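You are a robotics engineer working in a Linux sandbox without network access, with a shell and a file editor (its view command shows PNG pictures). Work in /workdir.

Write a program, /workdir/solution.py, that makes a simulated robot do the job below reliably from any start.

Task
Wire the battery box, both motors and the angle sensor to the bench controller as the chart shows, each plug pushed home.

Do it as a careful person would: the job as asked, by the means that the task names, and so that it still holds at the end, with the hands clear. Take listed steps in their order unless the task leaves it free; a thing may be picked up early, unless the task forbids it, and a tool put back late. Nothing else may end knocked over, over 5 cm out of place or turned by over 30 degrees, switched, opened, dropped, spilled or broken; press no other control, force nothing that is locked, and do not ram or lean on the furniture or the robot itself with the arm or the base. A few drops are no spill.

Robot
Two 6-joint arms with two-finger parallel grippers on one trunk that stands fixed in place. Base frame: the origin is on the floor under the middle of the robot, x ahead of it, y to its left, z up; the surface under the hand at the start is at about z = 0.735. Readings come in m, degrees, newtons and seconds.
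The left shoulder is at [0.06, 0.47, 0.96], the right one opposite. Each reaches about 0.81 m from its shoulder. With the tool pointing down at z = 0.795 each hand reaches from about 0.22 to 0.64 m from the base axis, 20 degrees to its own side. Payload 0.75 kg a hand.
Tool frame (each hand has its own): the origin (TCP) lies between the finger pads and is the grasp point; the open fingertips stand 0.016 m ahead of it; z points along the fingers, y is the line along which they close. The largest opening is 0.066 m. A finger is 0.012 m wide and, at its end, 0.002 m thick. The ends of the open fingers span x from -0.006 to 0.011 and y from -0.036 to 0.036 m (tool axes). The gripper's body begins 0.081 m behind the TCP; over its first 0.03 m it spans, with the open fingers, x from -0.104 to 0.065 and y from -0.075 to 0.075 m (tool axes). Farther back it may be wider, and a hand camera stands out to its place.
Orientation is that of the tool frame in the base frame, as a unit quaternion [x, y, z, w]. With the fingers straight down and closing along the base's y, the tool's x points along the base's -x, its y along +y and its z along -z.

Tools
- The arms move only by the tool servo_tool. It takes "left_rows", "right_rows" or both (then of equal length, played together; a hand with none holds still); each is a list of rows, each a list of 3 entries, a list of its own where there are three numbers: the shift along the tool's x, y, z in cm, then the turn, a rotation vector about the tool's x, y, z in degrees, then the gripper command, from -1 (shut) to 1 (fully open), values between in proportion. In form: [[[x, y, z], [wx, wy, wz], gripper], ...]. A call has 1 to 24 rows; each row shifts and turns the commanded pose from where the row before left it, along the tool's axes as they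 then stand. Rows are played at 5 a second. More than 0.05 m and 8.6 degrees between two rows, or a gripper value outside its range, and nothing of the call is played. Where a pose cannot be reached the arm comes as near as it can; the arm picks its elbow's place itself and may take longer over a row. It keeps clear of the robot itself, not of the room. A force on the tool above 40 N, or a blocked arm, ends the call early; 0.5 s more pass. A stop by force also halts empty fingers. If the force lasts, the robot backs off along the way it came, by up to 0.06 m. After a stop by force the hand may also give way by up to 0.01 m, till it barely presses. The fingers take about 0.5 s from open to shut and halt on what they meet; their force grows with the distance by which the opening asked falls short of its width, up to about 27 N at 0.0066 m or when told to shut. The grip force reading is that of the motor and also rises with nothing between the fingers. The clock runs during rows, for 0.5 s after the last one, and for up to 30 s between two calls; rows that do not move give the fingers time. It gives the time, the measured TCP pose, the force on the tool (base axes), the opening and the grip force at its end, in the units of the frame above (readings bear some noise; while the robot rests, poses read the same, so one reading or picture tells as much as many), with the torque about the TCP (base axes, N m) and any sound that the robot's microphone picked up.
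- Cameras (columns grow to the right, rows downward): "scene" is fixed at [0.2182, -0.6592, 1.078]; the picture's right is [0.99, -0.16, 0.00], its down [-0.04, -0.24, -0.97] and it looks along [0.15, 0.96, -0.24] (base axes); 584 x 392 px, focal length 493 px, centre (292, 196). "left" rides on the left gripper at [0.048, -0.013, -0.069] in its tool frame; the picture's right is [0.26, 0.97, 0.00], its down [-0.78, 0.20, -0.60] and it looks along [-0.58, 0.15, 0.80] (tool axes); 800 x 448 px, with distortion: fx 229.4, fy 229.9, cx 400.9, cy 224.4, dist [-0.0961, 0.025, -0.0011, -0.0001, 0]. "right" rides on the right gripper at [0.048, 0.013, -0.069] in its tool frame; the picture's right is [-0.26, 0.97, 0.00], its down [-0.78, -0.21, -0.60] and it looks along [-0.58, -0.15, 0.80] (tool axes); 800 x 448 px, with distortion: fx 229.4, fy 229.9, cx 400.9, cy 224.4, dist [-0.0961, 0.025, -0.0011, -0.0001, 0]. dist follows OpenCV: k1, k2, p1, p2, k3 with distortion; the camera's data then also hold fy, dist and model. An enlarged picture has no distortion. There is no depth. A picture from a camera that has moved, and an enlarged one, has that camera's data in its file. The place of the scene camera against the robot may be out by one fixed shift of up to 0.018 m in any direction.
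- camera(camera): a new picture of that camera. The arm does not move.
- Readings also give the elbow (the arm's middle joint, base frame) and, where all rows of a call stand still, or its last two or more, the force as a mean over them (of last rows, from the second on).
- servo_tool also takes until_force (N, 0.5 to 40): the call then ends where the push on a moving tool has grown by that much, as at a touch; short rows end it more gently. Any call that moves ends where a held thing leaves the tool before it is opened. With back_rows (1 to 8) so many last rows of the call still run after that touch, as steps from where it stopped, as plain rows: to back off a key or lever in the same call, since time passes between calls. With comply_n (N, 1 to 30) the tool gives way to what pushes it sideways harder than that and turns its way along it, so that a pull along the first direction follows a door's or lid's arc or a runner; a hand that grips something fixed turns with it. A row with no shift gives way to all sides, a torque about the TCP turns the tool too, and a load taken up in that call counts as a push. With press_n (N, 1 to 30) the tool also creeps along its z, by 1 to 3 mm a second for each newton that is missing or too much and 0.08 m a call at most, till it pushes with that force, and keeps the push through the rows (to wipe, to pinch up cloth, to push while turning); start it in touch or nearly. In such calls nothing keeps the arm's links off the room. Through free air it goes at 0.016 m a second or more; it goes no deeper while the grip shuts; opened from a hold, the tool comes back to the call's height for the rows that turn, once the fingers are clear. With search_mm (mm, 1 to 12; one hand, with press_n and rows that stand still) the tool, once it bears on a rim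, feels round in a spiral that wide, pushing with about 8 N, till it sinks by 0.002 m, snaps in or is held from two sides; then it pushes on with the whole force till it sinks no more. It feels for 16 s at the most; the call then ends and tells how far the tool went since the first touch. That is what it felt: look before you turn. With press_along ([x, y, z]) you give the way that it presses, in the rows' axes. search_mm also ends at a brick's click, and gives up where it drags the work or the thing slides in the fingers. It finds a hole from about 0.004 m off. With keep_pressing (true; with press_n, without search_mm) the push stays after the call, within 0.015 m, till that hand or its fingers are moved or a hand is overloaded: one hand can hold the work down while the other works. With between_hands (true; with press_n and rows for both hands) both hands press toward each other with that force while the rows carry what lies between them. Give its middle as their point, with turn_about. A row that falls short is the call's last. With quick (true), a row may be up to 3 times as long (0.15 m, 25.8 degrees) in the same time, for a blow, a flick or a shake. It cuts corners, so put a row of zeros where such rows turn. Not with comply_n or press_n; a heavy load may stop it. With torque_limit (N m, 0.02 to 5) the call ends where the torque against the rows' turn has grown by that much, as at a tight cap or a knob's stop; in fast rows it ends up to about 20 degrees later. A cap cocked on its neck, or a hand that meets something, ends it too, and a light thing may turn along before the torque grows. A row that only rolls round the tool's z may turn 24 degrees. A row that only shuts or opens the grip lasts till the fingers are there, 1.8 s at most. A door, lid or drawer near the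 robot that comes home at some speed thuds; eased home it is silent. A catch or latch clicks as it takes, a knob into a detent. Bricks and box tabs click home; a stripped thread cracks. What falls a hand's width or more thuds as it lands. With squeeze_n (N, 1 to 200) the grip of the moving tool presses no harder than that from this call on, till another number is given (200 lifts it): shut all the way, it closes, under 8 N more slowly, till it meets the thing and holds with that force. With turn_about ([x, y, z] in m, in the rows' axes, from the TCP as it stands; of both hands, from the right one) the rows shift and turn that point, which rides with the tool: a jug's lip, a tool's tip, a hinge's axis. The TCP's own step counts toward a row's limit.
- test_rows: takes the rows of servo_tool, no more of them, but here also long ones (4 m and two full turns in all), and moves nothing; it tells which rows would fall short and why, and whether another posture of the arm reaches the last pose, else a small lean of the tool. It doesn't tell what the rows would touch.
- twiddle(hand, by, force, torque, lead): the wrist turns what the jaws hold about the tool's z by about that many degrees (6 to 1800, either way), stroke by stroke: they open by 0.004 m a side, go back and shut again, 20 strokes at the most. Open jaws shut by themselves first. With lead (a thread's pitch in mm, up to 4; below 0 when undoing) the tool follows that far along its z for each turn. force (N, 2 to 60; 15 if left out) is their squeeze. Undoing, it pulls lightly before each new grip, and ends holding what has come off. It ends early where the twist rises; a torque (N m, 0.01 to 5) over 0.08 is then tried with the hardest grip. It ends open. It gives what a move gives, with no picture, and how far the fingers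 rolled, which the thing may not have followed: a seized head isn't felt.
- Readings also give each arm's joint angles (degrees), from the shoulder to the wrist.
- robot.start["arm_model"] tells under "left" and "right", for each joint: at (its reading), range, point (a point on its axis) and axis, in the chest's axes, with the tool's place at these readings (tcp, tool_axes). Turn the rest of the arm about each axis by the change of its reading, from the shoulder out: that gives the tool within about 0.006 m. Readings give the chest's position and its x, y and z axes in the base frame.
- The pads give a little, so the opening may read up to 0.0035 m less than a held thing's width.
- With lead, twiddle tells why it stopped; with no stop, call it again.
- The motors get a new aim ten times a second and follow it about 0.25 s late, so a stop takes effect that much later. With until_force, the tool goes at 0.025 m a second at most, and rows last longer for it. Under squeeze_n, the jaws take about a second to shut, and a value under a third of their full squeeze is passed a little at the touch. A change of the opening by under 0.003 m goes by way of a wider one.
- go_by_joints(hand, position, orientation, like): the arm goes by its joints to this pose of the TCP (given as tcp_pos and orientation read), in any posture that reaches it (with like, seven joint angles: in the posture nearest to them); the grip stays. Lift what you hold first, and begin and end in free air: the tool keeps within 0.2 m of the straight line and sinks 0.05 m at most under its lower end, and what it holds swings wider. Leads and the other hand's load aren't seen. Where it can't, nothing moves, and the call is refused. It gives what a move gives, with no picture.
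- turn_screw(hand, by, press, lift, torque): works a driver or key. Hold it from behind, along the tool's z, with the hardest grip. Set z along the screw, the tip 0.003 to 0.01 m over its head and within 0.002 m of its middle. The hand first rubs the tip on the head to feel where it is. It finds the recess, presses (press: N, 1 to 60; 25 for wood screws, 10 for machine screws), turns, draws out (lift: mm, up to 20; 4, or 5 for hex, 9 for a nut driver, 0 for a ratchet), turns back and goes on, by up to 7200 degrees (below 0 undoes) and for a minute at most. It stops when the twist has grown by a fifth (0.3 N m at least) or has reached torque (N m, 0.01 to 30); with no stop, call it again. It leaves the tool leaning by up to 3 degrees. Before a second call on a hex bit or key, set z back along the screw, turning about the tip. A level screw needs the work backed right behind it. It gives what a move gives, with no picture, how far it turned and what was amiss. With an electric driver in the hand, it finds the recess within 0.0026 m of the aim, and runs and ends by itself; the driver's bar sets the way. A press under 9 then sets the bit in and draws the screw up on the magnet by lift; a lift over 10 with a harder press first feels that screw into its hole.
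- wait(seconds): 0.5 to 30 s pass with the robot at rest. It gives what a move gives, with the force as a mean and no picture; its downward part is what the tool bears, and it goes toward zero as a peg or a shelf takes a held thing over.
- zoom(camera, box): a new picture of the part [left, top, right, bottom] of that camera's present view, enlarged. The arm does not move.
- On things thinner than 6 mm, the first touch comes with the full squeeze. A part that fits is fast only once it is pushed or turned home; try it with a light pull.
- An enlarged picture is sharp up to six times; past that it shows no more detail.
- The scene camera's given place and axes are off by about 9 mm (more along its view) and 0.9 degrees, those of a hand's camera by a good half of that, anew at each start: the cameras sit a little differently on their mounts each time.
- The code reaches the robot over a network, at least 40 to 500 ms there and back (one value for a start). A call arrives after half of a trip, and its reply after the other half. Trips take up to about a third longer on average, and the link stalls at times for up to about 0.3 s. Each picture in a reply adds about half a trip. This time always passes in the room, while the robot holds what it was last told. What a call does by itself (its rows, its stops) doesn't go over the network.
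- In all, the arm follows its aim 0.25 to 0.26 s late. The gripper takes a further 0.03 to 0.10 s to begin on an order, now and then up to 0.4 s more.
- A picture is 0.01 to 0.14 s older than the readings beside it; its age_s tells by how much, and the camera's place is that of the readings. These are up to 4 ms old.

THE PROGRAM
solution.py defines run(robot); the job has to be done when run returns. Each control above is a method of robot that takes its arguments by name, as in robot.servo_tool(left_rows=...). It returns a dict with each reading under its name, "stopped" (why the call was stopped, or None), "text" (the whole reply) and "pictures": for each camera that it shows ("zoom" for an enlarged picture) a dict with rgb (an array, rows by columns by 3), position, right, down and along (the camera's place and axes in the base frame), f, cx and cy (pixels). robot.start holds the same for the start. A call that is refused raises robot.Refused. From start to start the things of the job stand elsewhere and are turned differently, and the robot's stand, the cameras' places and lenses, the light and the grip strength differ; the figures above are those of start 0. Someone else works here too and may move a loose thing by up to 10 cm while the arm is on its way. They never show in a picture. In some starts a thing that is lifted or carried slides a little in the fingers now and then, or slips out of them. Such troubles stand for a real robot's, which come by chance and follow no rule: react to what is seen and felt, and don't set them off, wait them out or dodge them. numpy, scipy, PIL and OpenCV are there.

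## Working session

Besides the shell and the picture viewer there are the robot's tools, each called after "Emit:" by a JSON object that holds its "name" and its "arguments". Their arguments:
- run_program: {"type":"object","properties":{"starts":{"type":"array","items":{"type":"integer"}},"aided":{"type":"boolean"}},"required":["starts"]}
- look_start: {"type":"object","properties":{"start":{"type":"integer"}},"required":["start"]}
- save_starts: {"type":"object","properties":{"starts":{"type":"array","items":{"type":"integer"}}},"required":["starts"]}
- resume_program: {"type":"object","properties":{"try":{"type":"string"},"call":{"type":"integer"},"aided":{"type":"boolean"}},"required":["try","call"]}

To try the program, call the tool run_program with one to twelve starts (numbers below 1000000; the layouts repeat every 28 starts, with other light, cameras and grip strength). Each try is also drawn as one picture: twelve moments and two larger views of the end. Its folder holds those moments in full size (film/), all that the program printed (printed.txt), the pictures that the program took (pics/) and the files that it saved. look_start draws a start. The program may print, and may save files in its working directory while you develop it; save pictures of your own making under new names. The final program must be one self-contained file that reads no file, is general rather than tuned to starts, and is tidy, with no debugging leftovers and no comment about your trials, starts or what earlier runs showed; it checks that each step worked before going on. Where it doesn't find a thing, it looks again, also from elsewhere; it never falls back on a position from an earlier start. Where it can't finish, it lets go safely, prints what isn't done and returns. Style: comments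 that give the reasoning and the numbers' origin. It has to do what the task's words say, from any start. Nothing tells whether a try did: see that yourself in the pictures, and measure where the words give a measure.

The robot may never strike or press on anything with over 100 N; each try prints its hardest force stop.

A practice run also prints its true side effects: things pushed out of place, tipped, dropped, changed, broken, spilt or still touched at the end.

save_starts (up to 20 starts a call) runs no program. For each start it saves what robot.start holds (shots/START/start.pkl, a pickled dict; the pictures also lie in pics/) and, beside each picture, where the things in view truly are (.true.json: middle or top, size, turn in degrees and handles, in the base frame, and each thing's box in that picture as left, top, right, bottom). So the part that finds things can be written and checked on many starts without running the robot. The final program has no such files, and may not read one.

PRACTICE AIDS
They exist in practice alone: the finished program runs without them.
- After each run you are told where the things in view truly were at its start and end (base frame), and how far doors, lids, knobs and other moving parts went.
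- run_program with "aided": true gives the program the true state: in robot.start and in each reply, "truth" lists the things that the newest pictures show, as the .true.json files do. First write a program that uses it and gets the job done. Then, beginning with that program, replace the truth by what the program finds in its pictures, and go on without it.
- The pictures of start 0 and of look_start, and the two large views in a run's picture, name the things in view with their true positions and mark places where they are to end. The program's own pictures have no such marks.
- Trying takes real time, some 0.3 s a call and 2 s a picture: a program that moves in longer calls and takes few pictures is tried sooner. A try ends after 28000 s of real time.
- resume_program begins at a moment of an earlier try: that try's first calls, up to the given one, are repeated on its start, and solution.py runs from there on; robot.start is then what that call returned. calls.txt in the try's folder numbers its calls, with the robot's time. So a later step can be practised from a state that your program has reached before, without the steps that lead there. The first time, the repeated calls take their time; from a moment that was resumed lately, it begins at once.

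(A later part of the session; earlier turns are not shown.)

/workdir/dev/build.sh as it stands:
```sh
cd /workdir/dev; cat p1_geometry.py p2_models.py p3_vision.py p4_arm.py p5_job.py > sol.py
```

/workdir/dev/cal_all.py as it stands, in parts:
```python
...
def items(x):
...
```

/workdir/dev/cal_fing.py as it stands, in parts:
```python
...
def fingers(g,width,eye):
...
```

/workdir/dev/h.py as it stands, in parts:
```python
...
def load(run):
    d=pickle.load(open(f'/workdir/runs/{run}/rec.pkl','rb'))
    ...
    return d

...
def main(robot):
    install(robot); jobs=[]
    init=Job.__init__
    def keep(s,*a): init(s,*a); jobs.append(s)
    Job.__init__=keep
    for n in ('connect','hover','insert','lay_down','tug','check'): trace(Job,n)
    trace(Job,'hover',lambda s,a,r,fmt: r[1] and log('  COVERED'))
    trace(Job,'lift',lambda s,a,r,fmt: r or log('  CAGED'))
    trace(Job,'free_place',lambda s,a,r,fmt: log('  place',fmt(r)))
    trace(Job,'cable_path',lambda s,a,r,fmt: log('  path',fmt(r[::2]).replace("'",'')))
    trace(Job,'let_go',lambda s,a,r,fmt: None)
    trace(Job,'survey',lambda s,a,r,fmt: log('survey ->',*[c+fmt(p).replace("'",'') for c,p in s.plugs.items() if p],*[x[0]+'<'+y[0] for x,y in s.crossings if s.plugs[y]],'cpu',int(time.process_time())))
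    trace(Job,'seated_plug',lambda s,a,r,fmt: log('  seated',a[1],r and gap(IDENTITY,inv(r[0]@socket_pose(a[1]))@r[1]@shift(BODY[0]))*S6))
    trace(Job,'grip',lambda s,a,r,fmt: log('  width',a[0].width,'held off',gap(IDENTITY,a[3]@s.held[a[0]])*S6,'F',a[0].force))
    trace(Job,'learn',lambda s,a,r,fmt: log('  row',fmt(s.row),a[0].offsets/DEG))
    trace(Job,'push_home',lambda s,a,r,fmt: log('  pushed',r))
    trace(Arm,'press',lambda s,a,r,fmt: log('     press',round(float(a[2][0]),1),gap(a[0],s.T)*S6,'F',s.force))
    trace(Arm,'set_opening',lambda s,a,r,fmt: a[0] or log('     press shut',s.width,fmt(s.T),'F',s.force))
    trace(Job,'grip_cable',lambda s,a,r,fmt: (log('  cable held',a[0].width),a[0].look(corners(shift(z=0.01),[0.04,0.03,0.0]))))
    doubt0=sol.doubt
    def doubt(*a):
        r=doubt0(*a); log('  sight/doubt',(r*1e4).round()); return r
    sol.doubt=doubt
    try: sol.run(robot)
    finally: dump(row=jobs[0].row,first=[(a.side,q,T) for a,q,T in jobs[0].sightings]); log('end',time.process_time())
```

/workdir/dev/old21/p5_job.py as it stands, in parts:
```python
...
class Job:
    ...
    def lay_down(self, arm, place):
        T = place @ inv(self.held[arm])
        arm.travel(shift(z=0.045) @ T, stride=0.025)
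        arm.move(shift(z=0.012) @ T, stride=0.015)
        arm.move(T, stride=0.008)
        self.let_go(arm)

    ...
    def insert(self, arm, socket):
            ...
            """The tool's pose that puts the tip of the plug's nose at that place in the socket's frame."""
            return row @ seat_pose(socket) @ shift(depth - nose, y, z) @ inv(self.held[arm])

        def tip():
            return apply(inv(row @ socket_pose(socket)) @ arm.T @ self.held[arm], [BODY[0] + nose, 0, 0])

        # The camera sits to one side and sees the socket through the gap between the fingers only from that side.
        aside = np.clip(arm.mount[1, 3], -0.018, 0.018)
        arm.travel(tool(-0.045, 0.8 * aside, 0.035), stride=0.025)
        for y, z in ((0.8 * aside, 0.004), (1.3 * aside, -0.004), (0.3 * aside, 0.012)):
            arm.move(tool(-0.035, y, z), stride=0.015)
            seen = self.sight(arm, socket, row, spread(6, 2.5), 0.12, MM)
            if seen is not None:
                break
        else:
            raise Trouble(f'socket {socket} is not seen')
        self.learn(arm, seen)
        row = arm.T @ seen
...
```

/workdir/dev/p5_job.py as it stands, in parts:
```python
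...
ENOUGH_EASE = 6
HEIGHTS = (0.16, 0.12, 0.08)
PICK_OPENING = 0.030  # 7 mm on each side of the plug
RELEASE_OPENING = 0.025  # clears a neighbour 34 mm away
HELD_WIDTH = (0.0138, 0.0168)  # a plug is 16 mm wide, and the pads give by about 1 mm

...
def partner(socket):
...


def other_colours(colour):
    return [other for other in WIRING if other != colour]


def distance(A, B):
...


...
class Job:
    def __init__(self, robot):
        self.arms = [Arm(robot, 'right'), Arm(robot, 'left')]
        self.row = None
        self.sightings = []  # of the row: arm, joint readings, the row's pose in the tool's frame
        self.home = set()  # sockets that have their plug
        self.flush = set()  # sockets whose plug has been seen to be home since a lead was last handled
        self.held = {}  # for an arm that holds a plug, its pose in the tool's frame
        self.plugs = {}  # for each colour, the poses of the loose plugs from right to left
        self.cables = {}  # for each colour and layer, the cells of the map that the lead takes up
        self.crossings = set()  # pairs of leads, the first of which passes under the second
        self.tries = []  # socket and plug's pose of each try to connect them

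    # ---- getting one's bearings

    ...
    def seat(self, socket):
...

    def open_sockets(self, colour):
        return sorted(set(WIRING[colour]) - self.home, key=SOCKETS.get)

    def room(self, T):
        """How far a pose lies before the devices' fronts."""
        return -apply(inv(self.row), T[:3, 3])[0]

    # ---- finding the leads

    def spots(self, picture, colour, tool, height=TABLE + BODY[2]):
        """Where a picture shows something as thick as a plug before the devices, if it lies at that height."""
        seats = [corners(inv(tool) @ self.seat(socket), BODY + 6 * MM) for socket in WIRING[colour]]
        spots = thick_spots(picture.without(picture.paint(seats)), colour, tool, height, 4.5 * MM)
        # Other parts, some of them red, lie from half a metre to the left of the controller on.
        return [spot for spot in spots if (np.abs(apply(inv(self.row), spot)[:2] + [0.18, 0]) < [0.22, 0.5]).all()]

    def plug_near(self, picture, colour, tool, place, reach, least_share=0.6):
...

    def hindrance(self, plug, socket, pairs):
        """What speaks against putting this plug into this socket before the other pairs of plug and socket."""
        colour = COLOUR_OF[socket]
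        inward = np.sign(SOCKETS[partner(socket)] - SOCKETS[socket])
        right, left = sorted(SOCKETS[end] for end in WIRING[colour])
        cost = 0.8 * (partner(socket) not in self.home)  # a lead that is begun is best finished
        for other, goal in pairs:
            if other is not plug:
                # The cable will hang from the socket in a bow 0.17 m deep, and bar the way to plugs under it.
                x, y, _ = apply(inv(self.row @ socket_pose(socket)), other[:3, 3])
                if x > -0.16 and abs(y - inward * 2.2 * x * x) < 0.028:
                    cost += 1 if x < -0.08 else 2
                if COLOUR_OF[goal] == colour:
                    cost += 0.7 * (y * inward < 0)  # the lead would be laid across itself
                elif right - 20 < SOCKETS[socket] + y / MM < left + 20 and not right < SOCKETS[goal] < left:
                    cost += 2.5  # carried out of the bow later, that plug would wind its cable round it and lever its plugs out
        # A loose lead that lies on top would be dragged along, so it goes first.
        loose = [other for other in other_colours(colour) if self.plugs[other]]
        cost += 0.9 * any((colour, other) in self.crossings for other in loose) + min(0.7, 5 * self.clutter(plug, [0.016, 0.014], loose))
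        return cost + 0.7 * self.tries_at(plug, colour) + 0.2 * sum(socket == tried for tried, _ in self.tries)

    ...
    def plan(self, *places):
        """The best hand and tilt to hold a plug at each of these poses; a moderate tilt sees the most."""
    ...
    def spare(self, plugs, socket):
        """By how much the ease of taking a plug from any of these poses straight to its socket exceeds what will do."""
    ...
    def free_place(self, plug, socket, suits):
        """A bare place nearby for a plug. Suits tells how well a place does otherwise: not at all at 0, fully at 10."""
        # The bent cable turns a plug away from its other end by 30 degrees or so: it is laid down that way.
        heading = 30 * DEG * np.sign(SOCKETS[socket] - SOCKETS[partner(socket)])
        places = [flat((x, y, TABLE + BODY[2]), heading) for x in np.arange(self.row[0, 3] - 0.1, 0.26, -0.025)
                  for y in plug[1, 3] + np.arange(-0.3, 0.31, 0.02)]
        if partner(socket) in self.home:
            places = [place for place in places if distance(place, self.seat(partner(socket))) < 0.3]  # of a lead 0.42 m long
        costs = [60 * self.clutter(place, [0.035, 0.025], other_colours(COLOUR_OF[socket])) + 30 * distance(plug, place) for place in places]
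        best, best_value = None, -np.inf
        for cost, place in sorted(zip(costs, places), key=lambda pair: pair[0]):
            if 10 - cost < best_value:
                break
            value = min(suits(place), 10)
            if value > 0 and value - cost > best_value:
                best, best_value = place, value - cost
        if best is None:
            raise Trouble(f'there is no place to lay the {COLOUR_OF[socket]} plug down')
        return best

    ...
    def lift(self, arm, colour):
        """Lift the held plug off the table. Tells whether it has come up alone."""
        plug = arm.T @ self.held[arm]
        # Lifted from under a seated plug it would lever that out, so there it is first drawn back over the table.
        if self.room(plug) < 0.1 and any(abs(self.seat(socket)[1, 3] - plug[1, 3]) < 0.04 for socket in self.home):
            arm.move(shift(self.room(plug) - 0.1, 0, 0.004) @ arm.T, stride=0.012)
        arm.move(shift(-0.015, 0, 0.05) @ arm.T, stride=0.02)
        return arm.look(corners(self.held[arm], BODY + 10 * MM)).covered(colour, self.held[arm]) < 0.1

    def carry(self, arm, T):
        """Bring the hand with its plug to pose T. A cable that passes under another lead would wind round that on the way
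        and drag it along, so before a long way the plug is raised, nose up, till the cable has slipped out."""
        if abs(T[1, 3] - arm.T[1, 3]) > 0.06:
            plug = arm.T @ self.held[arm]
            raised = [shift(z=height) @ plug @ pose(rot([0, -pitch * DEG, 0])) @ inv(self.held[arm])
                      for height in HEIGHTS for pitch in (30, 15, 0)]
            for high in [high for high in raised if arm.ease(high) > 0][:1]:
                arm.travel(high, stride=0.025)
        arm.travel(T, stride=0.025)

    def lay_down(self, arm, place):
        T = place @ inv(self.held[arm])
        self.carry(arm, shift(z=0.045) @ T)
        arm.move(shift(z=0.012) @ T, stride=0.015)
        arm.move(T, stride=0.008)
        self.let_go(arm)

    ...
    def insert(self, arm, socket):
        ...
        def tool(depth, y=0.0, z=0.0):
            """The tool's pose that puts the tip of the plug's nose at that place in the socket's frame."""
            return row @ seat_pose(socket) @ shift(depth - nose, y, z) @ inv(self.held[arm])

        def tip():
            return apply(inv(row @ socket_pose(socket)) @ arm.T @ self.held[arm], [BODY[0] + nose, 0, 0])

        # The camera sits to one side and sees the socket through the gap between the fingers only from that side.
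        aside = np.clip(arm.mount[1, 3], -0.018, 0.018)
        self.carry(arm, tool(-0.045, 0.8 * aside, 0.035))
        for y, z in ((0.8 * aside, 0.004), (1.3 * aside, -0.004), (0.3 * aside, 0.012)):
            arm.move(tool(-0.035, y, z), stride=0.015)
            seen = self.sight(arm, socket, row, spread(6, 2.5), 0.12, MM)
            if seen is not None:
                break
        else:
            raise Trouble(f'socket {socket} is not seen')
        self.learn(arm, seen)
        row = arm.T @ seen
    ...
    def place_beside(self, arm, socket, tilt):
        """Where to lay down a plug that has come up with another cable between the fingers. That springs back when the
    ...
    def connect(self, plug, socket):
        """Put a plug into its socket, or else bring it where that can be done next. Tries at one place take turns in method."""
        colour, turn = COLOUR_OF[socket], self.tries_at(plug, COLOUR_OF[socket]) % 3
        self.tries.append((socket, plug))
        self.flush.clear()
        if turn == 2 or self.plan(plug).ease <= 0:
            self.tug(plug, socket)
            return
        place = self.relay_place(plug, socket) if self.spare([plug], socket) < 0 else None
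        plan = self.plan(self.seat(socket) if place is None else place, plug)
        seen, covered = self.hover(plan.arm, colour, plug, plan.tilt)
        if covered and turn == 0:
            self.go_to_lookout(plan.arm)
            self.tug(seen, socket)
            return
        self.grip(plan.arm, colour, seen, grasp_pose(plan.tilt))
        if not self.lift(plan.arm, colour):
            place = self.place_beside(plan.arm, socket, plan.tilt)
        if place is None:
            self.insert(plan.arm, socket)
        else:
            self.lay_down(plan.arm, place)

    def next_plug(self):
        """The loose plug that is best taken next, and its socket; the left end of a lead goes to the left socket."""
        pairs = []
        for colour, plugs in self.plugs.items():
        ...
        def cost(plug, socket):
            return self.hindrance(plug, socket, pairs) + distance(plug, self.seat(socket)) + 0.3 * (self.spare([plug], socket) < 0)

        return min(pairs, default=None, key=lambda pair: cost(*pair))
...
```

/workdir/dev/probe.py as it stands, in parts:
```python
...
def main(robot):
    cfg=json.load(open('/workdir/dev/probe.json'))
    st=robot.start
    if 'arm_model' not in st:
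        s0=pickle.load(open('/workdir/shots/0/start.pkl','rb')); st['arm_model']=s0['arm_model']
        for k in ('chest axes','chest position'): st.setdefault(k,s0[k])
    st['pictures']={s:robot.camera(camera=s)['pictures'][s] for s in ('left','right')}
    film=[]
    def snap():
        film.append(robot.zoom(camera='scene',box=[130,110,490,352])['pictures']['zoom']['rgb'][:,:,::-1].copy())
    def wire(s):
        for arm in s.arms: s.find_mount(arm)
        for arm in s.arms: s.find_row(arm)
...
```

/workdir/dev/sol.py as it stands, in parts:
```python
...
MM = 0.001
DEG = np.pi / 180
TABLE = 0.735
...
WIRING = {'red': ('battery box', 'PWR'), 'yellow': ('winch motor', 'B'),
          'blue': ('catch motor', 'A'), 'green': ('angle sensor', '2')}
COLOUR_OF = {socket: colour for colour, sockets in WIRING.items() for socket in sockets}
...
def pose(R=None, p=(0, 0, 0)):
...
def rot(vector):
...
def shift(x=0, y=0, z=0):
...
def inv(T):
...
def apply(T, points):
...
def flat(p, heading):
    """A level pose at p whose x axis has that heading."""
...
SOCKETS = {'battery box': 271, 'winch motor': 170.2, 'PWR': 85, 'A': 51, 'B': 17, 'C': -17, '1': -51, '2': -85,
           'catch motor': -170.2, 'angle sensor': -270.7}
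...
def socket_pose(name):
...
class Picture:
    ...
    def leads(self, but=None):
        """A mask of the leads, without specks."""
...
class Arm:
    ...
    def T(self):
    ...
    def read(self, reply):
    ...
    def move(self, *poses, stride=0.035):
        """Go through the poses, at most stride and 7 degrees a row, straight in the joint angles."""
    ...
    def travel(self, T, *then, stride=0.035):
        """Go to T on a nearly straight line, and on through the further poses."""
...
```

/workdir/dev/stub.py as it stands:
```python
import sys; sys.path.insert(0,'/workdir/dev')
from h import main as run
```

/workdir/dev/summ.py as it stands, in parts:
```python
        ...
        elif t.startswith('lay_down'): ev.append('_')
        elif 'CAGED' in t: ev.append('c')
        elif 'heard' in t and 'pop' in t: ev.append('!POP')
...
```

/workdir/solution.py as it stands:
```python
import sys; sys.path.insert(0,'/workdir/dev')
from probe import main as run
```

Emit:
{"name": "resume_program", "arguments": {"try": "020_start34", "call": 251, "aided": true}}

```text
start 34: the program ran to its end; ended at 478 s after 60 calls; force stops 0; side effects: none; picture: runs/022_start34/film.png
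truly, at the start (base frame, m): red lead middle [0.313, 0.237, 0.738]; red plug middle [0.407, 0.304, 0.742], turned -82.0 degrees; red plug middle [0.422, 0.201, 0.742], turned -82.0 degrees; yellow lead middle [0.331, -0.077, 0.738]; yellow plug middle [0.44, -0.031, 0.742], turned -92.0 degrees; yellow plug middle [0.43, -0.134, 0.742], turned -94.0 degrees; blue lead middle [0.358, -0.021, 0.739]; blue plug middle [0.461, -0.076, 0.742], turned -93.0 degrees; blue plug middle [0.462, 0.027, 0.742], turned -91.0 degrees; green lead middle [0.253, -0.147, 0.738]; green plug middle [0.355, -0.199, 0.742], turned -90.0 degrees; green plug middle [0.36, -0.096, 0.742], turned -89.0 degrees; fork post middle [0.404, 0.505, 0.8], turned -90.0 degrees
truly, at the end (base frame, m): red lead middle [0.424, 0.193, 0.748]; red plug middle [0.519, 0.285, 0.765], turned -91.0 degrees; red plug middle [0.52, 0.1, 0.765], turned -90.0 degrees; yellow lead middle [0.363, 0.071, 0.741]; yellow plug middle [0.439, 0.182, 0.742], turned -78.0 degrees; yellow plug middle [0.459, -0.064, 0.742], turned -140.0 degrees; blue lead middle [0.426, -0.041, 0.754]; blue plug middle [0.52, -0.153, 0.766], turned -95.0 degrees; blue plug middle [0.52, 0.065, 0.766], turned -86.0 degrees; green lead middle [0.423, -0.165, 0.766]; green plug middle [0.521, -0.255, 0.765], turned -91.0 degrees; green plug middle [0.521, -0.07, 0.765], turned -90.0 degrees; fork post middle [0.404, 0.505, 0.8], turned -90.0 degrees
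the yellow plug has slid too far in the fingers
All eight plugs are home.
```

```bash
cd /workdir; grep -v "find_\|overview\|  row " runs/022_start34/log.txt | cut -c1-150 | head -24
```

```text
[12] survey -> yellow[[ 423 -132  742]@-3, [433 -28 740]@-1] cpu 7
[12] home ['2', 'A', 'PWR', 'angle sensor', 'battery box', 'catch motor']
[12] connect [433 -28 740]@-1 winch motor
[12] hover left yellow [433 -28 740]@-1 0.489
[14]   hover/plug: 127/127 change [-0.3 -5.8  6.6 -1.5  1.4  1. ]
[17]   grip/plug: 106/121 change [ 1.7  0.1 -1.1  0.4 -0.7 -0. ]
[21]      press shut 0.0146 [428 -35 762]@180 F [-3.1  5.2 -0.9]
[21]   width 0.0146 held off [-0.8  0.  -0.2  0.   0.3  0. ] F [-3.1  5.2 -0.9]
[24] insert left winch motor
[39]   sight/plug: 47/94 change [  1.   -0.6   1.    0.6 -12.6   0.4]
[39]   sight/row: 116/117 change [-10.8  -5.1   3.    0.3  -1.8  -0.7]
[39]   sight/doubt [4. 1. 2.]
[41]   sight/plug: 80/102 change [  0.4   0.5  -1.7   0.3 -11.9   0.2]
[41]   sight/row: 73/74 change [ 1.6 -1.2 -0.4  0.   0.8 -0.2]
[41]   sight/doubt [2. 1. 1.]
[44]   sight/plug: 100/106 change [ 0.2  0.1 -0.8  0.7 -6.3 -0. ]
[44]   sight/row: 88/89 change [ 0.3 -0.6 -0.2 -0.1  0.5  0.2]
[44]   sight/doubt [3. 1. 3.]
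[44] TROUBLE in insert the yellow plug has slid too far in the fingers
[44] TROUBLE in connect the yellow plug has slid too far in the fingers
[45] lay_down left [430 181 742]@-0
[58] survey -> yellow[[456 -59 740]@-52, [433 185 741]@13] r<y b<y cpu 14
[58] end 14.049870189
```

View /workdir/runs/022_start34/carry.jpg

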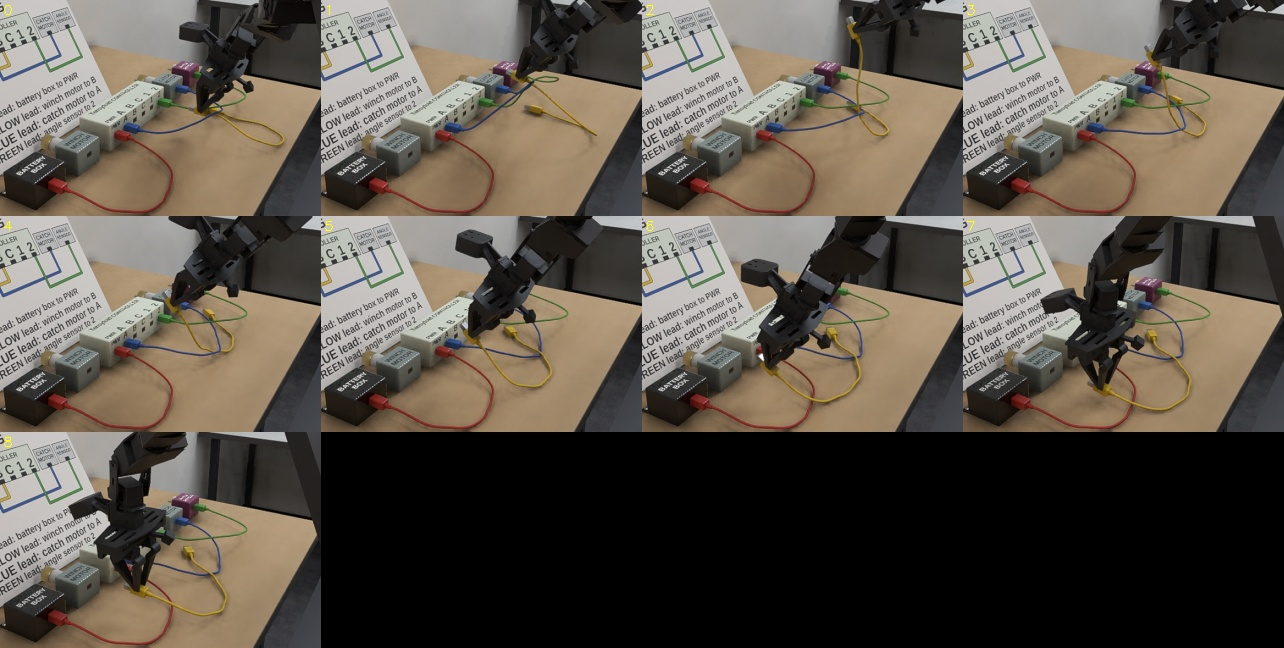

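```bash
cd /workdir/dev; python - <<'E'
p=open('p5_job.py').read()
old=p[p.index("            plug = arm.T @ self.held[arm]\n            raised ="):p.index("        arm.travel(T, stride=0.025)\n\n    def lay_down")]
new='''            plug = arm.T @ self.held[arm]
            forward = np.clip(self.room(plug) - 0.03, 0, 0.08)
            for height, pitch in itertools.product(HEIGHTS, (30, 20, 10, 0)):
                steep = plug @ pose(rot([0, -pitch * DEG, 0])) @ inv(self.held[arm])
                way = [shift(forward / 2, 0, 0.02) @ steep, shift(forward, 0, height) @ steep]
                if min(map(arm.ease, way)) > 0:
                    print(height, pitch, forward)
                    arm.move(*way, stride=0.025)
                    break
'''
p=p.replace(old,new)
open('p5_job.py','w').write(p)
E
sh build.sh
```

```text
(no output)
```

Emit:
{"name": "resume_program", "arguments": {"try": "020_start34", "call": 251}}

```text
start 34: the program ran to its end; ended at 482 s after 63 calls; force stops 0; side effects: none; picture: runs/023_start34/film.png
truly, at the start (base frame, m): red lead middle [0.313, 0.237, 0.738]; red plug middle [0.407, 0.304, 0.742], turned -82.0 degrees; red plug middle [0.422, 0.201, 0.742], turned -82.0 degrees; yellow lead middle [0.331, -0.077, 0.738]; yellow plug middle [0.44, -0.031, 0.742], turned -92.0 degrees; yellow plug middle [0.43, -0.134, 0.742], turned -94.0 degrees; blue lead middle [0.358, -0.021, 0.739]; blue plug middle [0.461, -0.076, 0.742], turned -93.0 degrees; blue plug middle [0.462, 0.027, 0.742], turned -91.0 degrees; green lead middle [0.253, -0.147, 0.738]; green plug middle [0.355, -0.199, 0.742], turned -90.0 degrees; green plug middle [0.36, -0.096, 0.742], turned -89.0 degrees; fork post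 middle [0.404, 0.505, 0.8], turned -90.0 degrees
truly, at the end (base frame, m): red lead middle [0.424, 0.194, 0.748]; red plug middle [0.519, 0.285, 0.765], turned -91.0 degrees; red plug middle [0.52, 0.1, 0.765], turned -90.0 degrees; yellow lead middle [0.391, 0.113, 0.744]; yellow plug middle [0.521, 0.185, 0.765], turned -90.0 degrees; yellow plug middle [0.433, -0.027, 0.742], turned -131.0 degrees; blue lead middle [0.43, -0.044, 0.749]; blue plug middle [0.521, -0.155, 0.766], turned -91.0 degrees; blue plug middle [0.521, 0.066, 0.765], turned -89.0 degrees; green lead middle [0.424, -0.161, 0.749]; green plug middle [0.521, -0.255, 0.765], turned -91.0 degrees; green plug middle [0.521, -0.07, 0.765], turned -90.0 degrees; fork post middle [0.404, 0.505, 0.8], turned -90.0 degrees
0.16 30 0.08
All eight plugs are home.
```

Emit:
{"name": "resume_program", "arguments": {"try": "020_start37", "call": 270}}

```text
start 37: the program ran to its end; ended at 564 s after 61 calls; force stops 0; side effects: none; picture: runs/024_start37/film.png
truly, at the start (base frame, m): red lead middle [0.33, 0.32, 0.738]; red plug middle [0.438, 0.359, 0.742], turned -97.0 degrees; red plug middle [0.425, 0.256, 0.742], turned -97.0 degrees; yellow lead middle [0.284, -0.036, 0.738]; yellow plug middle [0.4, -0.036, 0.742], turned -117.0 degrees; yellow plug middle [0.354, -0.129, 0.742], turned -117.0 degrees; blue lead middle [0.26, 0.049, 0.739]; blue plug middle [0.373, 0.022, 0.742], turned -76.0 degrees; blue plug middle [0.35, 0.124, 0.742], turned -77.0 degrees; green lead middle [0.314, -0.184, 0.738]; green plug middle [0.389, -0.272, 0.742], turned -114.0 degrees; green plug middle [0.432, -0.177, 0.742], turned -114.0 degrees; fork post middle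 [0.354, 0.505, 0.8], turned -90.0 degrees; wiring chart middle [0.707, 0.018, 0.868], turned -96.0 degrees; throwing ball middle [0.354, 0.577, 0.769], turned 90.0 degrees
truly, at the end (base frame, m): red lead middle [0.374, 0.193, 0.748]; red plug middle [0.469, 0.285, 0.764], turned -90.0 degrees; red plug middle [0.469, 0.1, 0.765], turned -90.0 degrees; yellow lead middle [0.361, 0.064, 0.745]; yellow plug middle [0.471, 0.185, 0.765], turned -89.0 degrees; yellow plug middle [0.363, -0.121, 0.742], turned -173.0 degrees; blue lead middle [0.38, -0.041, 0.751]; blue plug middle [0.471, -0.155, 0.765], turned -90.0 degrees; blue plug middle [0.471, 0.066, 0.765], turned -89.0 degrees; green lead middle [0.374, -0.163, 0.748]; green plug middle [0.471, -0.255, 0.765], turned -91.0 degrees; green plug middle [0.471, -0.069, 0.765], turned -92.0 degrees; fork post middle [0.354, 0.505, 0.8], turned -90.0 degrees
0.16 30 0.08
All eight plugs are home.
```

Emit:
{"name": "resume_program", "arguments": {"try": "018_start14", "call": 285}}

```text
start 14: the program ran to its end; ended at 456 s after 61 calls; force stops 0; side effects: none; picture: runs/025_start14/film.png
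truly, at the start (base frame, m): red lead middle [0.246, 0.19, 0.738]; red plug middle [0.336, 0.261, 0.742], turned -79.0 degrees; red plug middle [0.356, 0.159, 0.742], turned -79.0 degrees; yellow lead middle [0.304, 0.005, 0.738]; yellow plug middle [0.42, 0.015, 0.742], turned -111.0 degrees; yellow plug middle [0.382, -0.082, 0.742], turned -111.0 degrees; blue lead middle [0.319, 0.151, 0.739]; blue plug middle [0.428, 0.112, 0.742], turned -83.0 degrees; blue plug middle [0.415, 0.215, 0.742], turned -83.0 degrees; green lead middle [0.27, -0.173, 0.738]; green plug middle [0.362, -0.244, 0.742], turned -101.0 degrees; green plug middle [0.382, -0.142, 0.742], turned -101.0 degrees; fork post middle [0.354, 0.555, 0.8], turned -90.0 degrees; throwing ball middle [0.354, 0.627, 0.769], turned 90.0 degrees; wiring chart middle [0.71, 0.124, 0.868], turned -88.0 degrees
truly, at the end (base frame, m): red lead middle [0.374, 0.243, 0.748]; red plug middle [0.47, 0.335, 0.765], turned -91.0 degrees; red plug middle [0.469, 0.15, 0.765], turned -91.0 degrees; yellow lead middle [0.359, 0.129, 0.745]; yellow plug middle [0.471, 0.235, 0.765], turned -90.0 degrees; yellow plug middle [0.396, -0.04, 0.742], turned -150.0 degrees; blue lead middle [0.38, 0.008, 0.75]; blue plug middle [0.471, -0.105, 0.765], turned -90.0 degrees; blue plug middle [0.471, 0.116, 0.765], turned -89.0 degrees; green lead middle [0.374, -0.111, 0.749]; green plug middle [0.471, -0.205, 0.765], turned -90.0 degrees; green plug middle [0.471, -0.02, 0.765], turned -90.0 degrees
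0.16 30 0.08
All eight plugs are home.
```

```bash
cd /workdir; grep -h "sight/plug\|pop" runs/02[345]_*/log.txt | cut -c1-90; echo '{"rounds":["catch motor"],"film":0}' > dev/probe.json
```

```text
[41]   sight/plug: 83/88 change [ 1.6  0.3  0.3 -0.2 -7.6  0.5]
[43]   sight/plug: 89/89 change [-0.9 -0.2  1.  -0.2 -0.6 -0.3]
[39]   sight/plug: 95/95 change [ 0.6  0.1 -0.1 -0.4  1.2 -0.4]
[41]   sight/plug: 89/96 change [-0.6 -0.   0.4  0.1 -3.4 -0.2]
[39]   sight/plug: 97/97 change [ 0.6  0.1 -0.1 -0.1  1.  -0.5]
[41]   sight/plug: 95/98 change [-0.4  0.   0.2 -0.2 -1.3 -0.1]
```

Emit:
{"name": "resume_program", "arguments": {"try": "020_start35", "call": 298}}

```text
start 35: the program ran to its end; ended at 525 s after 48 calls; force stops 0; side effects: none; picture: runs/026_start35/film.png
truly, at the start (base frame, m): red lead middle [0.265, 0.284, 0.738]; red plug middle [0.374, 0.317, 0.742], turned -95.0 degrees; red plug middle [0.36, 0.229, 0.742], turned -94.0 degrees; yellow lead middle [0.283, -0.111, 0.738]; yellow plug middle [0.357, -0.021, 0.742], turned -67.0 degrees; yellow plug middle [0.399, -0.117, 0.742], turned -67.0 degrees; blue lead middle [0.282, 0.15, 0.738]; blue plug middle [0.339, 0.051, 0.742], turned -122.0 degrees; blue plug middle [0.399, 0.136, 0.742], turned -125.0 degrees; green lead middle [0.287, -0.284, 0.738]; green plug middle [0.398, -0.319, 0.742], turned -81.0 degrees; green plug middle [0.381, -0.216, 0.742], turned -81.0 degrees; wiring chart middle [0.727, 0.022, 0.868], turned -101.0 degrees
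truly, at the end (base frame, m): red lead middle [0.374, 0.193, 0.748]; red plug middle [0.469, 0.285, 0.765], turned -90.0 degrees; red plug middle [0.469, 0.1, 0.765], turned -91.0 degrees; yellow lead middle [0.396, 0.058, 0.755]; yellow plug middle [0.47, 0.183, 0.765], turned -84.0 degrees; yellow plug middle [0.471, 0.032, 0.765], turned -89.0 degrees; blue lead middle [0.38, -0.044, 0.75]; blue plug middle [0.471, -0.155, 0.766], turned -90.0 degrees; blue plug middle [0.471, 0.066, 0.765], turned -90.0 degrees; green lead middle [0.394, -0.125, 0.755]; green plug middle [0.471, -0.255, 0.765], turned -91.0 degrees; green plug middle [0.471, -0.069, 0.765], turned -92.0 degrees; fork post middle [0.354, 0.505, 0.8], turned -90.0 degrees
0.16 30 0.07641121152333988
All eight plugs are home.
```

```bash
cd /workdir; echo '{"rounds":["B"],"film":1}' > dev/probe.json
```

```text
(no output)
```

Emit:
{"name": "resume_program", "arguments": {"try": "020_start26", "call": 275}}

```text
start 26: the program ran to its end; ended at 486 s after 45 calls; force stops 0; side effects: none; picture: runs/027_start26/film.png
truly, at the start (base frame, m): red lead middle [0.247, 0.129, 0.739]; red plug middle [0.312, 0.223, 0.742], turned -61.0 degrees; red plug middle [0.359, 0.133, 0.742], turned -60.0 degrees; yellow lead middle [0.323, -0.169, 0.738]; yellow plug middle [0.415, -0.097, 0.742], turned -79.0 degrees; yellow plug middle [0.435, -0.199, 0.742], turned -79.0 degrees; blue lead middle [0.296, 0.026, 0.738]; blue plug middle [0.399, -0.026, 0.742], turned -89.0 degrees; blue plug middle [0.401, 0.078, 0.742], turned -91.0 degrees; green lead middle [0.308, -0.307, 0.738]; green plug middle [0.399, -0.38, 0.742], turned -102.0 degrees; green plug middle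 [0.421, -0.278, 0.742], turned -102.0 degrees; fork post middle [0.354, 0.405, 0.8], turned -90.0 degrees; wiring chart middle [0.711, -0.074, 0.868], turned -91.0 degrees
truly, at the end (base frame, m): red lead middle [0.393, 0.057, 0.758]; red plug middle [0.469, 0.184, 0.765], turned -88.0 degrees; red plug middle [0.469, -0.001, 0.765], turned -86.0 degrees; yellow lead middle [0.348, -0.195, 0.756]; yellow plug middle [0.373, -0.029, 0.747], turned -125.0 degrees; yellow plug middle [0.426, -0.279, 0.747], turned -102.0 degrees; blue lead middle [0.381, -0.138, 0.752]; blue plug middle [0.47, -0.254, 0.766], turned -93.0 degrees; blue plug middle [0.471, -0.034, 0.765], turned -90.0 degrees; green lead middle [0.373, -0.259, 0.751]; green plug middle [0.471, -0.355, 0.766], turned -91.0 degrees; green plug middle [0.471, -0.17, 0.765], turned -90.0 degrees; fork post middle [0.354, 0.405, 0.8], turned -90.0 degrees; throwing ball middle [0.354, 0.477, 0.769], turned 90.0 degrees
0.16 0 0.08
All eight plugs are home.
```

Emit:
{"name": "resume_program", "arguments": {"try": "021_start2", "call": 230}}

```text
start 2: the program ran to its end; ended at 451 s after 61 calls; force stops 0; side effects: none; picture: runs/028_start2/film.png
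truly, at the start (base frame, m): red lead middle [0.246, 0.214, 0.738]; red plug middle [0.317, 0.298, 0.742], turned -66.0 degrees; red plug middle [0.363, 0.207, 0.742], turned -70.0 degrees; yellow lead middle [0.28, -0.038, 0.738]; yellow plug middle [0.392, -0.005, 0.742], turned -100.0 degrees; yellow plug middle [0.373, -0.108, 0.742], turned -100.0 degrees; blue lead middle [0.314, 0.113, 0.738]; blue plug middle [0.411, 0.048, 0.742], turned -96.0 degrees; blue plug middle [0.424, 0.152, 0.742], turned -98.0 degrees; green lead middle [0.301, -0.175, 0.738]; green plug middle [0.36, -0.275, 0.742], turned -123.0 degrees; green plug middle [0.417, -0.188, 0.742], turned -123.0 degrees; fork post middle [0.354, 0.505, 0.8], turned -90.0 degrees
truly, at the end (base frame, m): red lead middle [0.374, 0.193, 0.75]; red plug middle [0.469, 0.286, 0.765], turned -91.0 degrees; red plug middle [0.469, 0.1, 0.765], turned -90.0 degrees; yellow lead middle [0.369, -0.034, 0.748]; yellow plug middle [0.408, 0.023, 0.742], turned -59.0 degrees; yellow plug middle [0.471, 0.032, 0.765], turned -90.0 degrees; blue lead middle [0.299, 0.083, 0.738]; blue plug middle [0.354, -0.049, 0.742], turned -135.0 degrees; blue plug middle [0.424, 0.149, 0.742], turned -87.0 degrees; green lead middle [0.374, -0.158, 0.752]; green plug middle [0.471, -0.255, 0.765], turned -91.0 degrees; green plug middle [0.471, -0.07, 0.765], turned -89.0 degrees; fork post middle [0.354, 0.505, 0.8], turned -90.0 degrees
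0.16 30 0.08
All eight plugs are home.
```

```bash
cd /workdir/dev; python - <<'E'
p=open('p5_job.py').read()
# carry -> raise_clear, used from connect
old=p[p.index("    def carry(self, arm, T):"):p.index("    def lay_down(self, arm, place):")]
new='''    def leaves_bow(self, colour, plug, goal):
        """Whether a plug on its way to a goal passes over a lead that is plugged in, from a place within that lead's bow."""
        start, end = self.across(plug), self.across(goal)
        spans = [span(other) for other in other_colours(colour) if self.home & set(WIRING[other])]
        return any(right - 0.025 < start < left + 0.025 and min(start, end) < leg < max(start, end)
                   for right, left in spans for leg in (right, left))

    def raise_clear(self, arm, socket):
        """Raise the held plug till its cable has slipped out from under the other leads. It goes forward and nose up,
        so that they slide off its stiff end, and the pull runs along it and does not turn it in the fingers."""
        plug = arm.T @ self.held[arm]
        forward = np.clip(self.room(plug) - 0.03, 0, 0.08)
        for height, pitch in itertools.product((0.16, 0.12, 0.08), (30, 20, 10, 0)):
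            steep = plug @ pose(rot([0, -pitch * DEG, 0])) @ inv(self.held[arm])
            way = [shift(forward / 2, 0, 0.02) @ steep, shift(forward, 0, height) @ steep]
            if min(map(arm.ease, way)) > 0 and self.within_lead(way[-1], socket):
                arm.move(*way, stride=0.025)
                return

'''
p=p.replace(old,new)
p=p.replace("        self.carry(arm, shift(z=0.045) @ T)\n","        arm.travel(shift(z=0.045) @ T, stride=0.025)\n")
p=p.replace("        self.carry(arm, tool(-0.045, 0.8 * aside, 0.035))\n","        arm.travel(tool(-0.045, 0.8 * aside, 0.035), stride=0.025)\n")
p=p.replace("HEIGHTS = (0.16, 0.12, 0.08)\n","")
p=p.replace('''        if partner(socket) in self.home:
            places = [place for place in places if distance(place, self.seat(partner(socket))) < 0.3]  # of a lead 0.42 m long
''','''        places = [place for place in places if self.within_lead(place, socket)]
''')
p=p.replace('''    # ---- finding the leads
''','''    def across(self, T):
        """How far a pose lies to the left of the controller's middle."""
        return apply(inv(self.row), T[:3, 3])[1]

    def within_lead(self, T, socket):
        """Whether the plug for a socket can be taken to a pose without pulling at its other end. A lead is 0.42 m long."""
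        return partner(socket) not in self.home or distance(T, self.seat(partner(socket))) < 0.3

    # ---- finding the leads
''')
p=p.replace('''def other_colours(colour):''','''def span(colour):
    """Where a lead's right and left socket lie along the row."""
    return sorted(SOCKETS[socket] * MM for socket in WIRING[colour])


def other_colours(colour):''')
old=p[p.index("    def hindrance(self, plug, socket, pairs):"):p.index("        # A loose lead that lies on top would be dragged along")]
new='''    def barring(self, socket, plug):
        """How much the cable from a socket will be in the way of taking up a plug. It hangs in a bow 0.17 m deep,
        and over the first half of that it is high enough to get between the fingers."""
        inward = np.sign(SOCKETS[partner(socket)] - SOCKETS[socket])
        x, y, _ = apply(inv(self.row @ socket_pose(socket)), plug[:3, 3])
        return np.interp(-x, (0.07, 0.1, 0.16, 0.18), (2, 1, 1, 0)) * np.interp(abs(y - inward * 2.2 * x * x), (0.018, 0.035), (1, 0))

    def hindrance(self, plug, socket, pairs):
        """What speaks against putting this plug into this socket before the other pairs of plug and socket."""
        colour = COLOUR_OF[socket]
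        right, left = span(colour)

        def inside(T):
            return right - 0.015 < self.across(T) < left + 0.015

        cost = 0.8 * (partner(socket) not in self.home)  # a lead that is begun is best finished
        for other, goal in pairs:
            if COLOUR_OF[goal] != colour:
                cost += sum(self.barring(end, other) for end in self.open_sockets(colour))
                # A lead with just one end in this bow would stay linked with it, if that end were then carried out.
                cost += 3 * (inside(other) and not inside(self.seat(goal)) and not all(map(inside, self.plugs[COLOUR_OF[goal]])))
            elif other is not plug:
                crossed = (self.across(other) - SOCKETS[socket] * MM) * (SOCKETS[partner(socket)] - SOCKETS[socket]) < 0
                cost += 1.5 * self.barring(socket, other) + 1.5 * crossed  # the lead would be laid across itself
'''
p=p.replace(old,new)
p=p.replace('''            return self.hindrance(plug, socket, pairs) + distance(plug, self.seat(socket)) + 0.3 * (self.spare([plug], socket) < 0)
''','''            # A plug that was laid down halfway goes on first; a lead with a plug unseen waits, as its ends cannot be told apart.
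            unseen = len(self.open_sockets(COLOUR_OF[socket])) - len(self.plugs[COLOUR_OF[socket]])
            effort = distance(plug, self.seat(socket)) + 0.3 * (self.spare([plug], socket) < 0)
            return self.hindrance(plug, socket, pairs) + effort + 1.5 * unseen - 3 * (socket == self.halfway)
''')
p=p.replace('''        self.tries = []  # socket and plug's pose of each try to connect them
''','''        self.tries = []  # socket and plug's pose of each try to connect them
        self.halfway = None  # the socket whose plug has just been laid down for a new grip
''')
p=p.replace('''        self.flush.clear()
        if turn == 2''','''        self.flush.clear()
        self.halfway = None
        if turn == 2''')
p=p.replace('''            place = self.place_beside(plan.arm, socket, plan.tilt)
        if place is None:
            self.insert(plan.arm, socket)
        else:
            self.lay_down(plan.arm, place)
''','''            place = self.place_beside(plan.arm, socket, plan.tilt)
        elif self.leaves_bow(colour, plug, self.seat(socket) if place is None else place):
            self.raise_clear(plan.arm, socket)
        if place is None:
            self.insert(plan.arm, socket)
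        else:
            self.lay_down(plan.arm, place)
            self.halfway = socket
''')
p=p.replace("HELD_WIDTH = (0.0138, 0.0168)  # a plug is 16 mm wide, and the pads give by about 1 mm","HELD_WIDTH = (0.0138, 0.0159)  # a plug is 16 mm wide, and the pads give by about 1 mm unless a cable is pinched too")
open('p5_job.py','w').write(p)
h=open('h.py').read()
h=h.replace("'tug','check'): trace","'tug','check','raise_clear'): trace")
open('h.py','w').write(h)
s=open('summ.py').read()
s=s.replace("        elif 'CAGED' in t","        elif t.startswith('raise_clear'): ev.append('^')\n        elif 'CAGED' in t")
open('summ.py','w').write(s)
E
sh build.sh
cat > order.py <<'E'
import pickle,sol
from sol import *
class R: pass
r=R(); r.start=pickle.load(open('/workdir/shots/0/start.pkl','rb'))
for n,(rx,ry,d,cr) in sorted(pickle.load(open('lay.pkl','rb')).items()):
    j=Job(r); j.row=shift(rx*MM,ry*MM,TABLE); j.clutter=lambda *a:0; j.spare=lambda *a:0
    j.plugs={c:[flat(((rx+x)*MM,(ry+y)*MM,0.742),a*DEG) for x,y,a in v] for c,v in d.items()}
    col={c[0]:c for c in WIRING}; j.crossings={(col[x[0]],col[x[2]]) for x in cr}
    o=[]
    for k in range(8):
        p,s=j.next_plug(); pairs=[(q,t) for c,v in j.plugs.items() for q,t in zip(v,j.open_sockets(c))]
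        o.append(f"{s[:3]}{'^'*j.leaves_bow(COLOUR_OF[s],p,j.seat(s))}:{j.hindrance(p,s,pairs):.1f}".replace(':0.0','').replace(':0.8',''))
        j.home.add(s); j.plugs[COLOUR_OF[s]]=[q for q in j.plugs[COLOUR_OF[s]] if q is not p]
    print(n,*o)
E
python order.py
```

```text
0 PWR:1.3 bat A:2.0 cat:0.2 B win ang 2
1 cat A PWR bat win^:1.7 B:0.9 2 ang
2 cat:1.8 A PWR bat win^ B ang 2
3 cat:1.7 A:0.6 PWR bat win^ B ang 2^
4 win:1.1 B:0.3 2 ang cat A PWR bat
5 cat:2.4 A PWR bat win^ B 2 ang
6 bat PWR A:1.8 cat:1.0 win^:1.7 2 ang B^
7 win:1.5 B:0.1 A cat^ 2 ang PWR bat
8 win:1.2 B:0.1 ang 2 cat A bat PWR^
9 win:2.7 B:0.9 ang 2 cat A PWR bat
10 cat:1.8 A bat PWR win^ B ang 2^
11 2 ang A:1.5 cat B win PWR bat
12 cat:2.8 A PWR bat win^ B 2 ang
13 cat:1.4 A PWR bat win^:1.7 B:0.9 2^ ang
14 cat:1.8 A PWR bat win^ B ang 2
15 win:2.2 2 ang B^:1.0 cat^ A PWR^ bat
16 cat:2.7 A bat PWR win^ B 2 ang
17 win:1.8 B 2 ang cat A bat PWR
18 2 ang cat:2.7 A:1.9 win B PWR bat
19 A cat win^ B PWR bat 2 ang
20 2 ang cat A B win bat PWR
22 cat:1.5 A:0.3 PWR bat win^:1.7 B:0.9 2^ ang
23 bat PWR win:1.3 B:0.1 2 ang cat^ A^
24 ang 2 cat A B win bat PWR^
25 bat PWR A:2.6 cat:0.9 win^ B 2 ang
26 cat:1.7 PWR bat A^ win^ B ang 2
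27 win:1.9 2 ang B^:1.1 cat^ A bat PWR
```

```bash
cd /workdir; cp dev/stub.py solution.py
```

```text
(no output)
```

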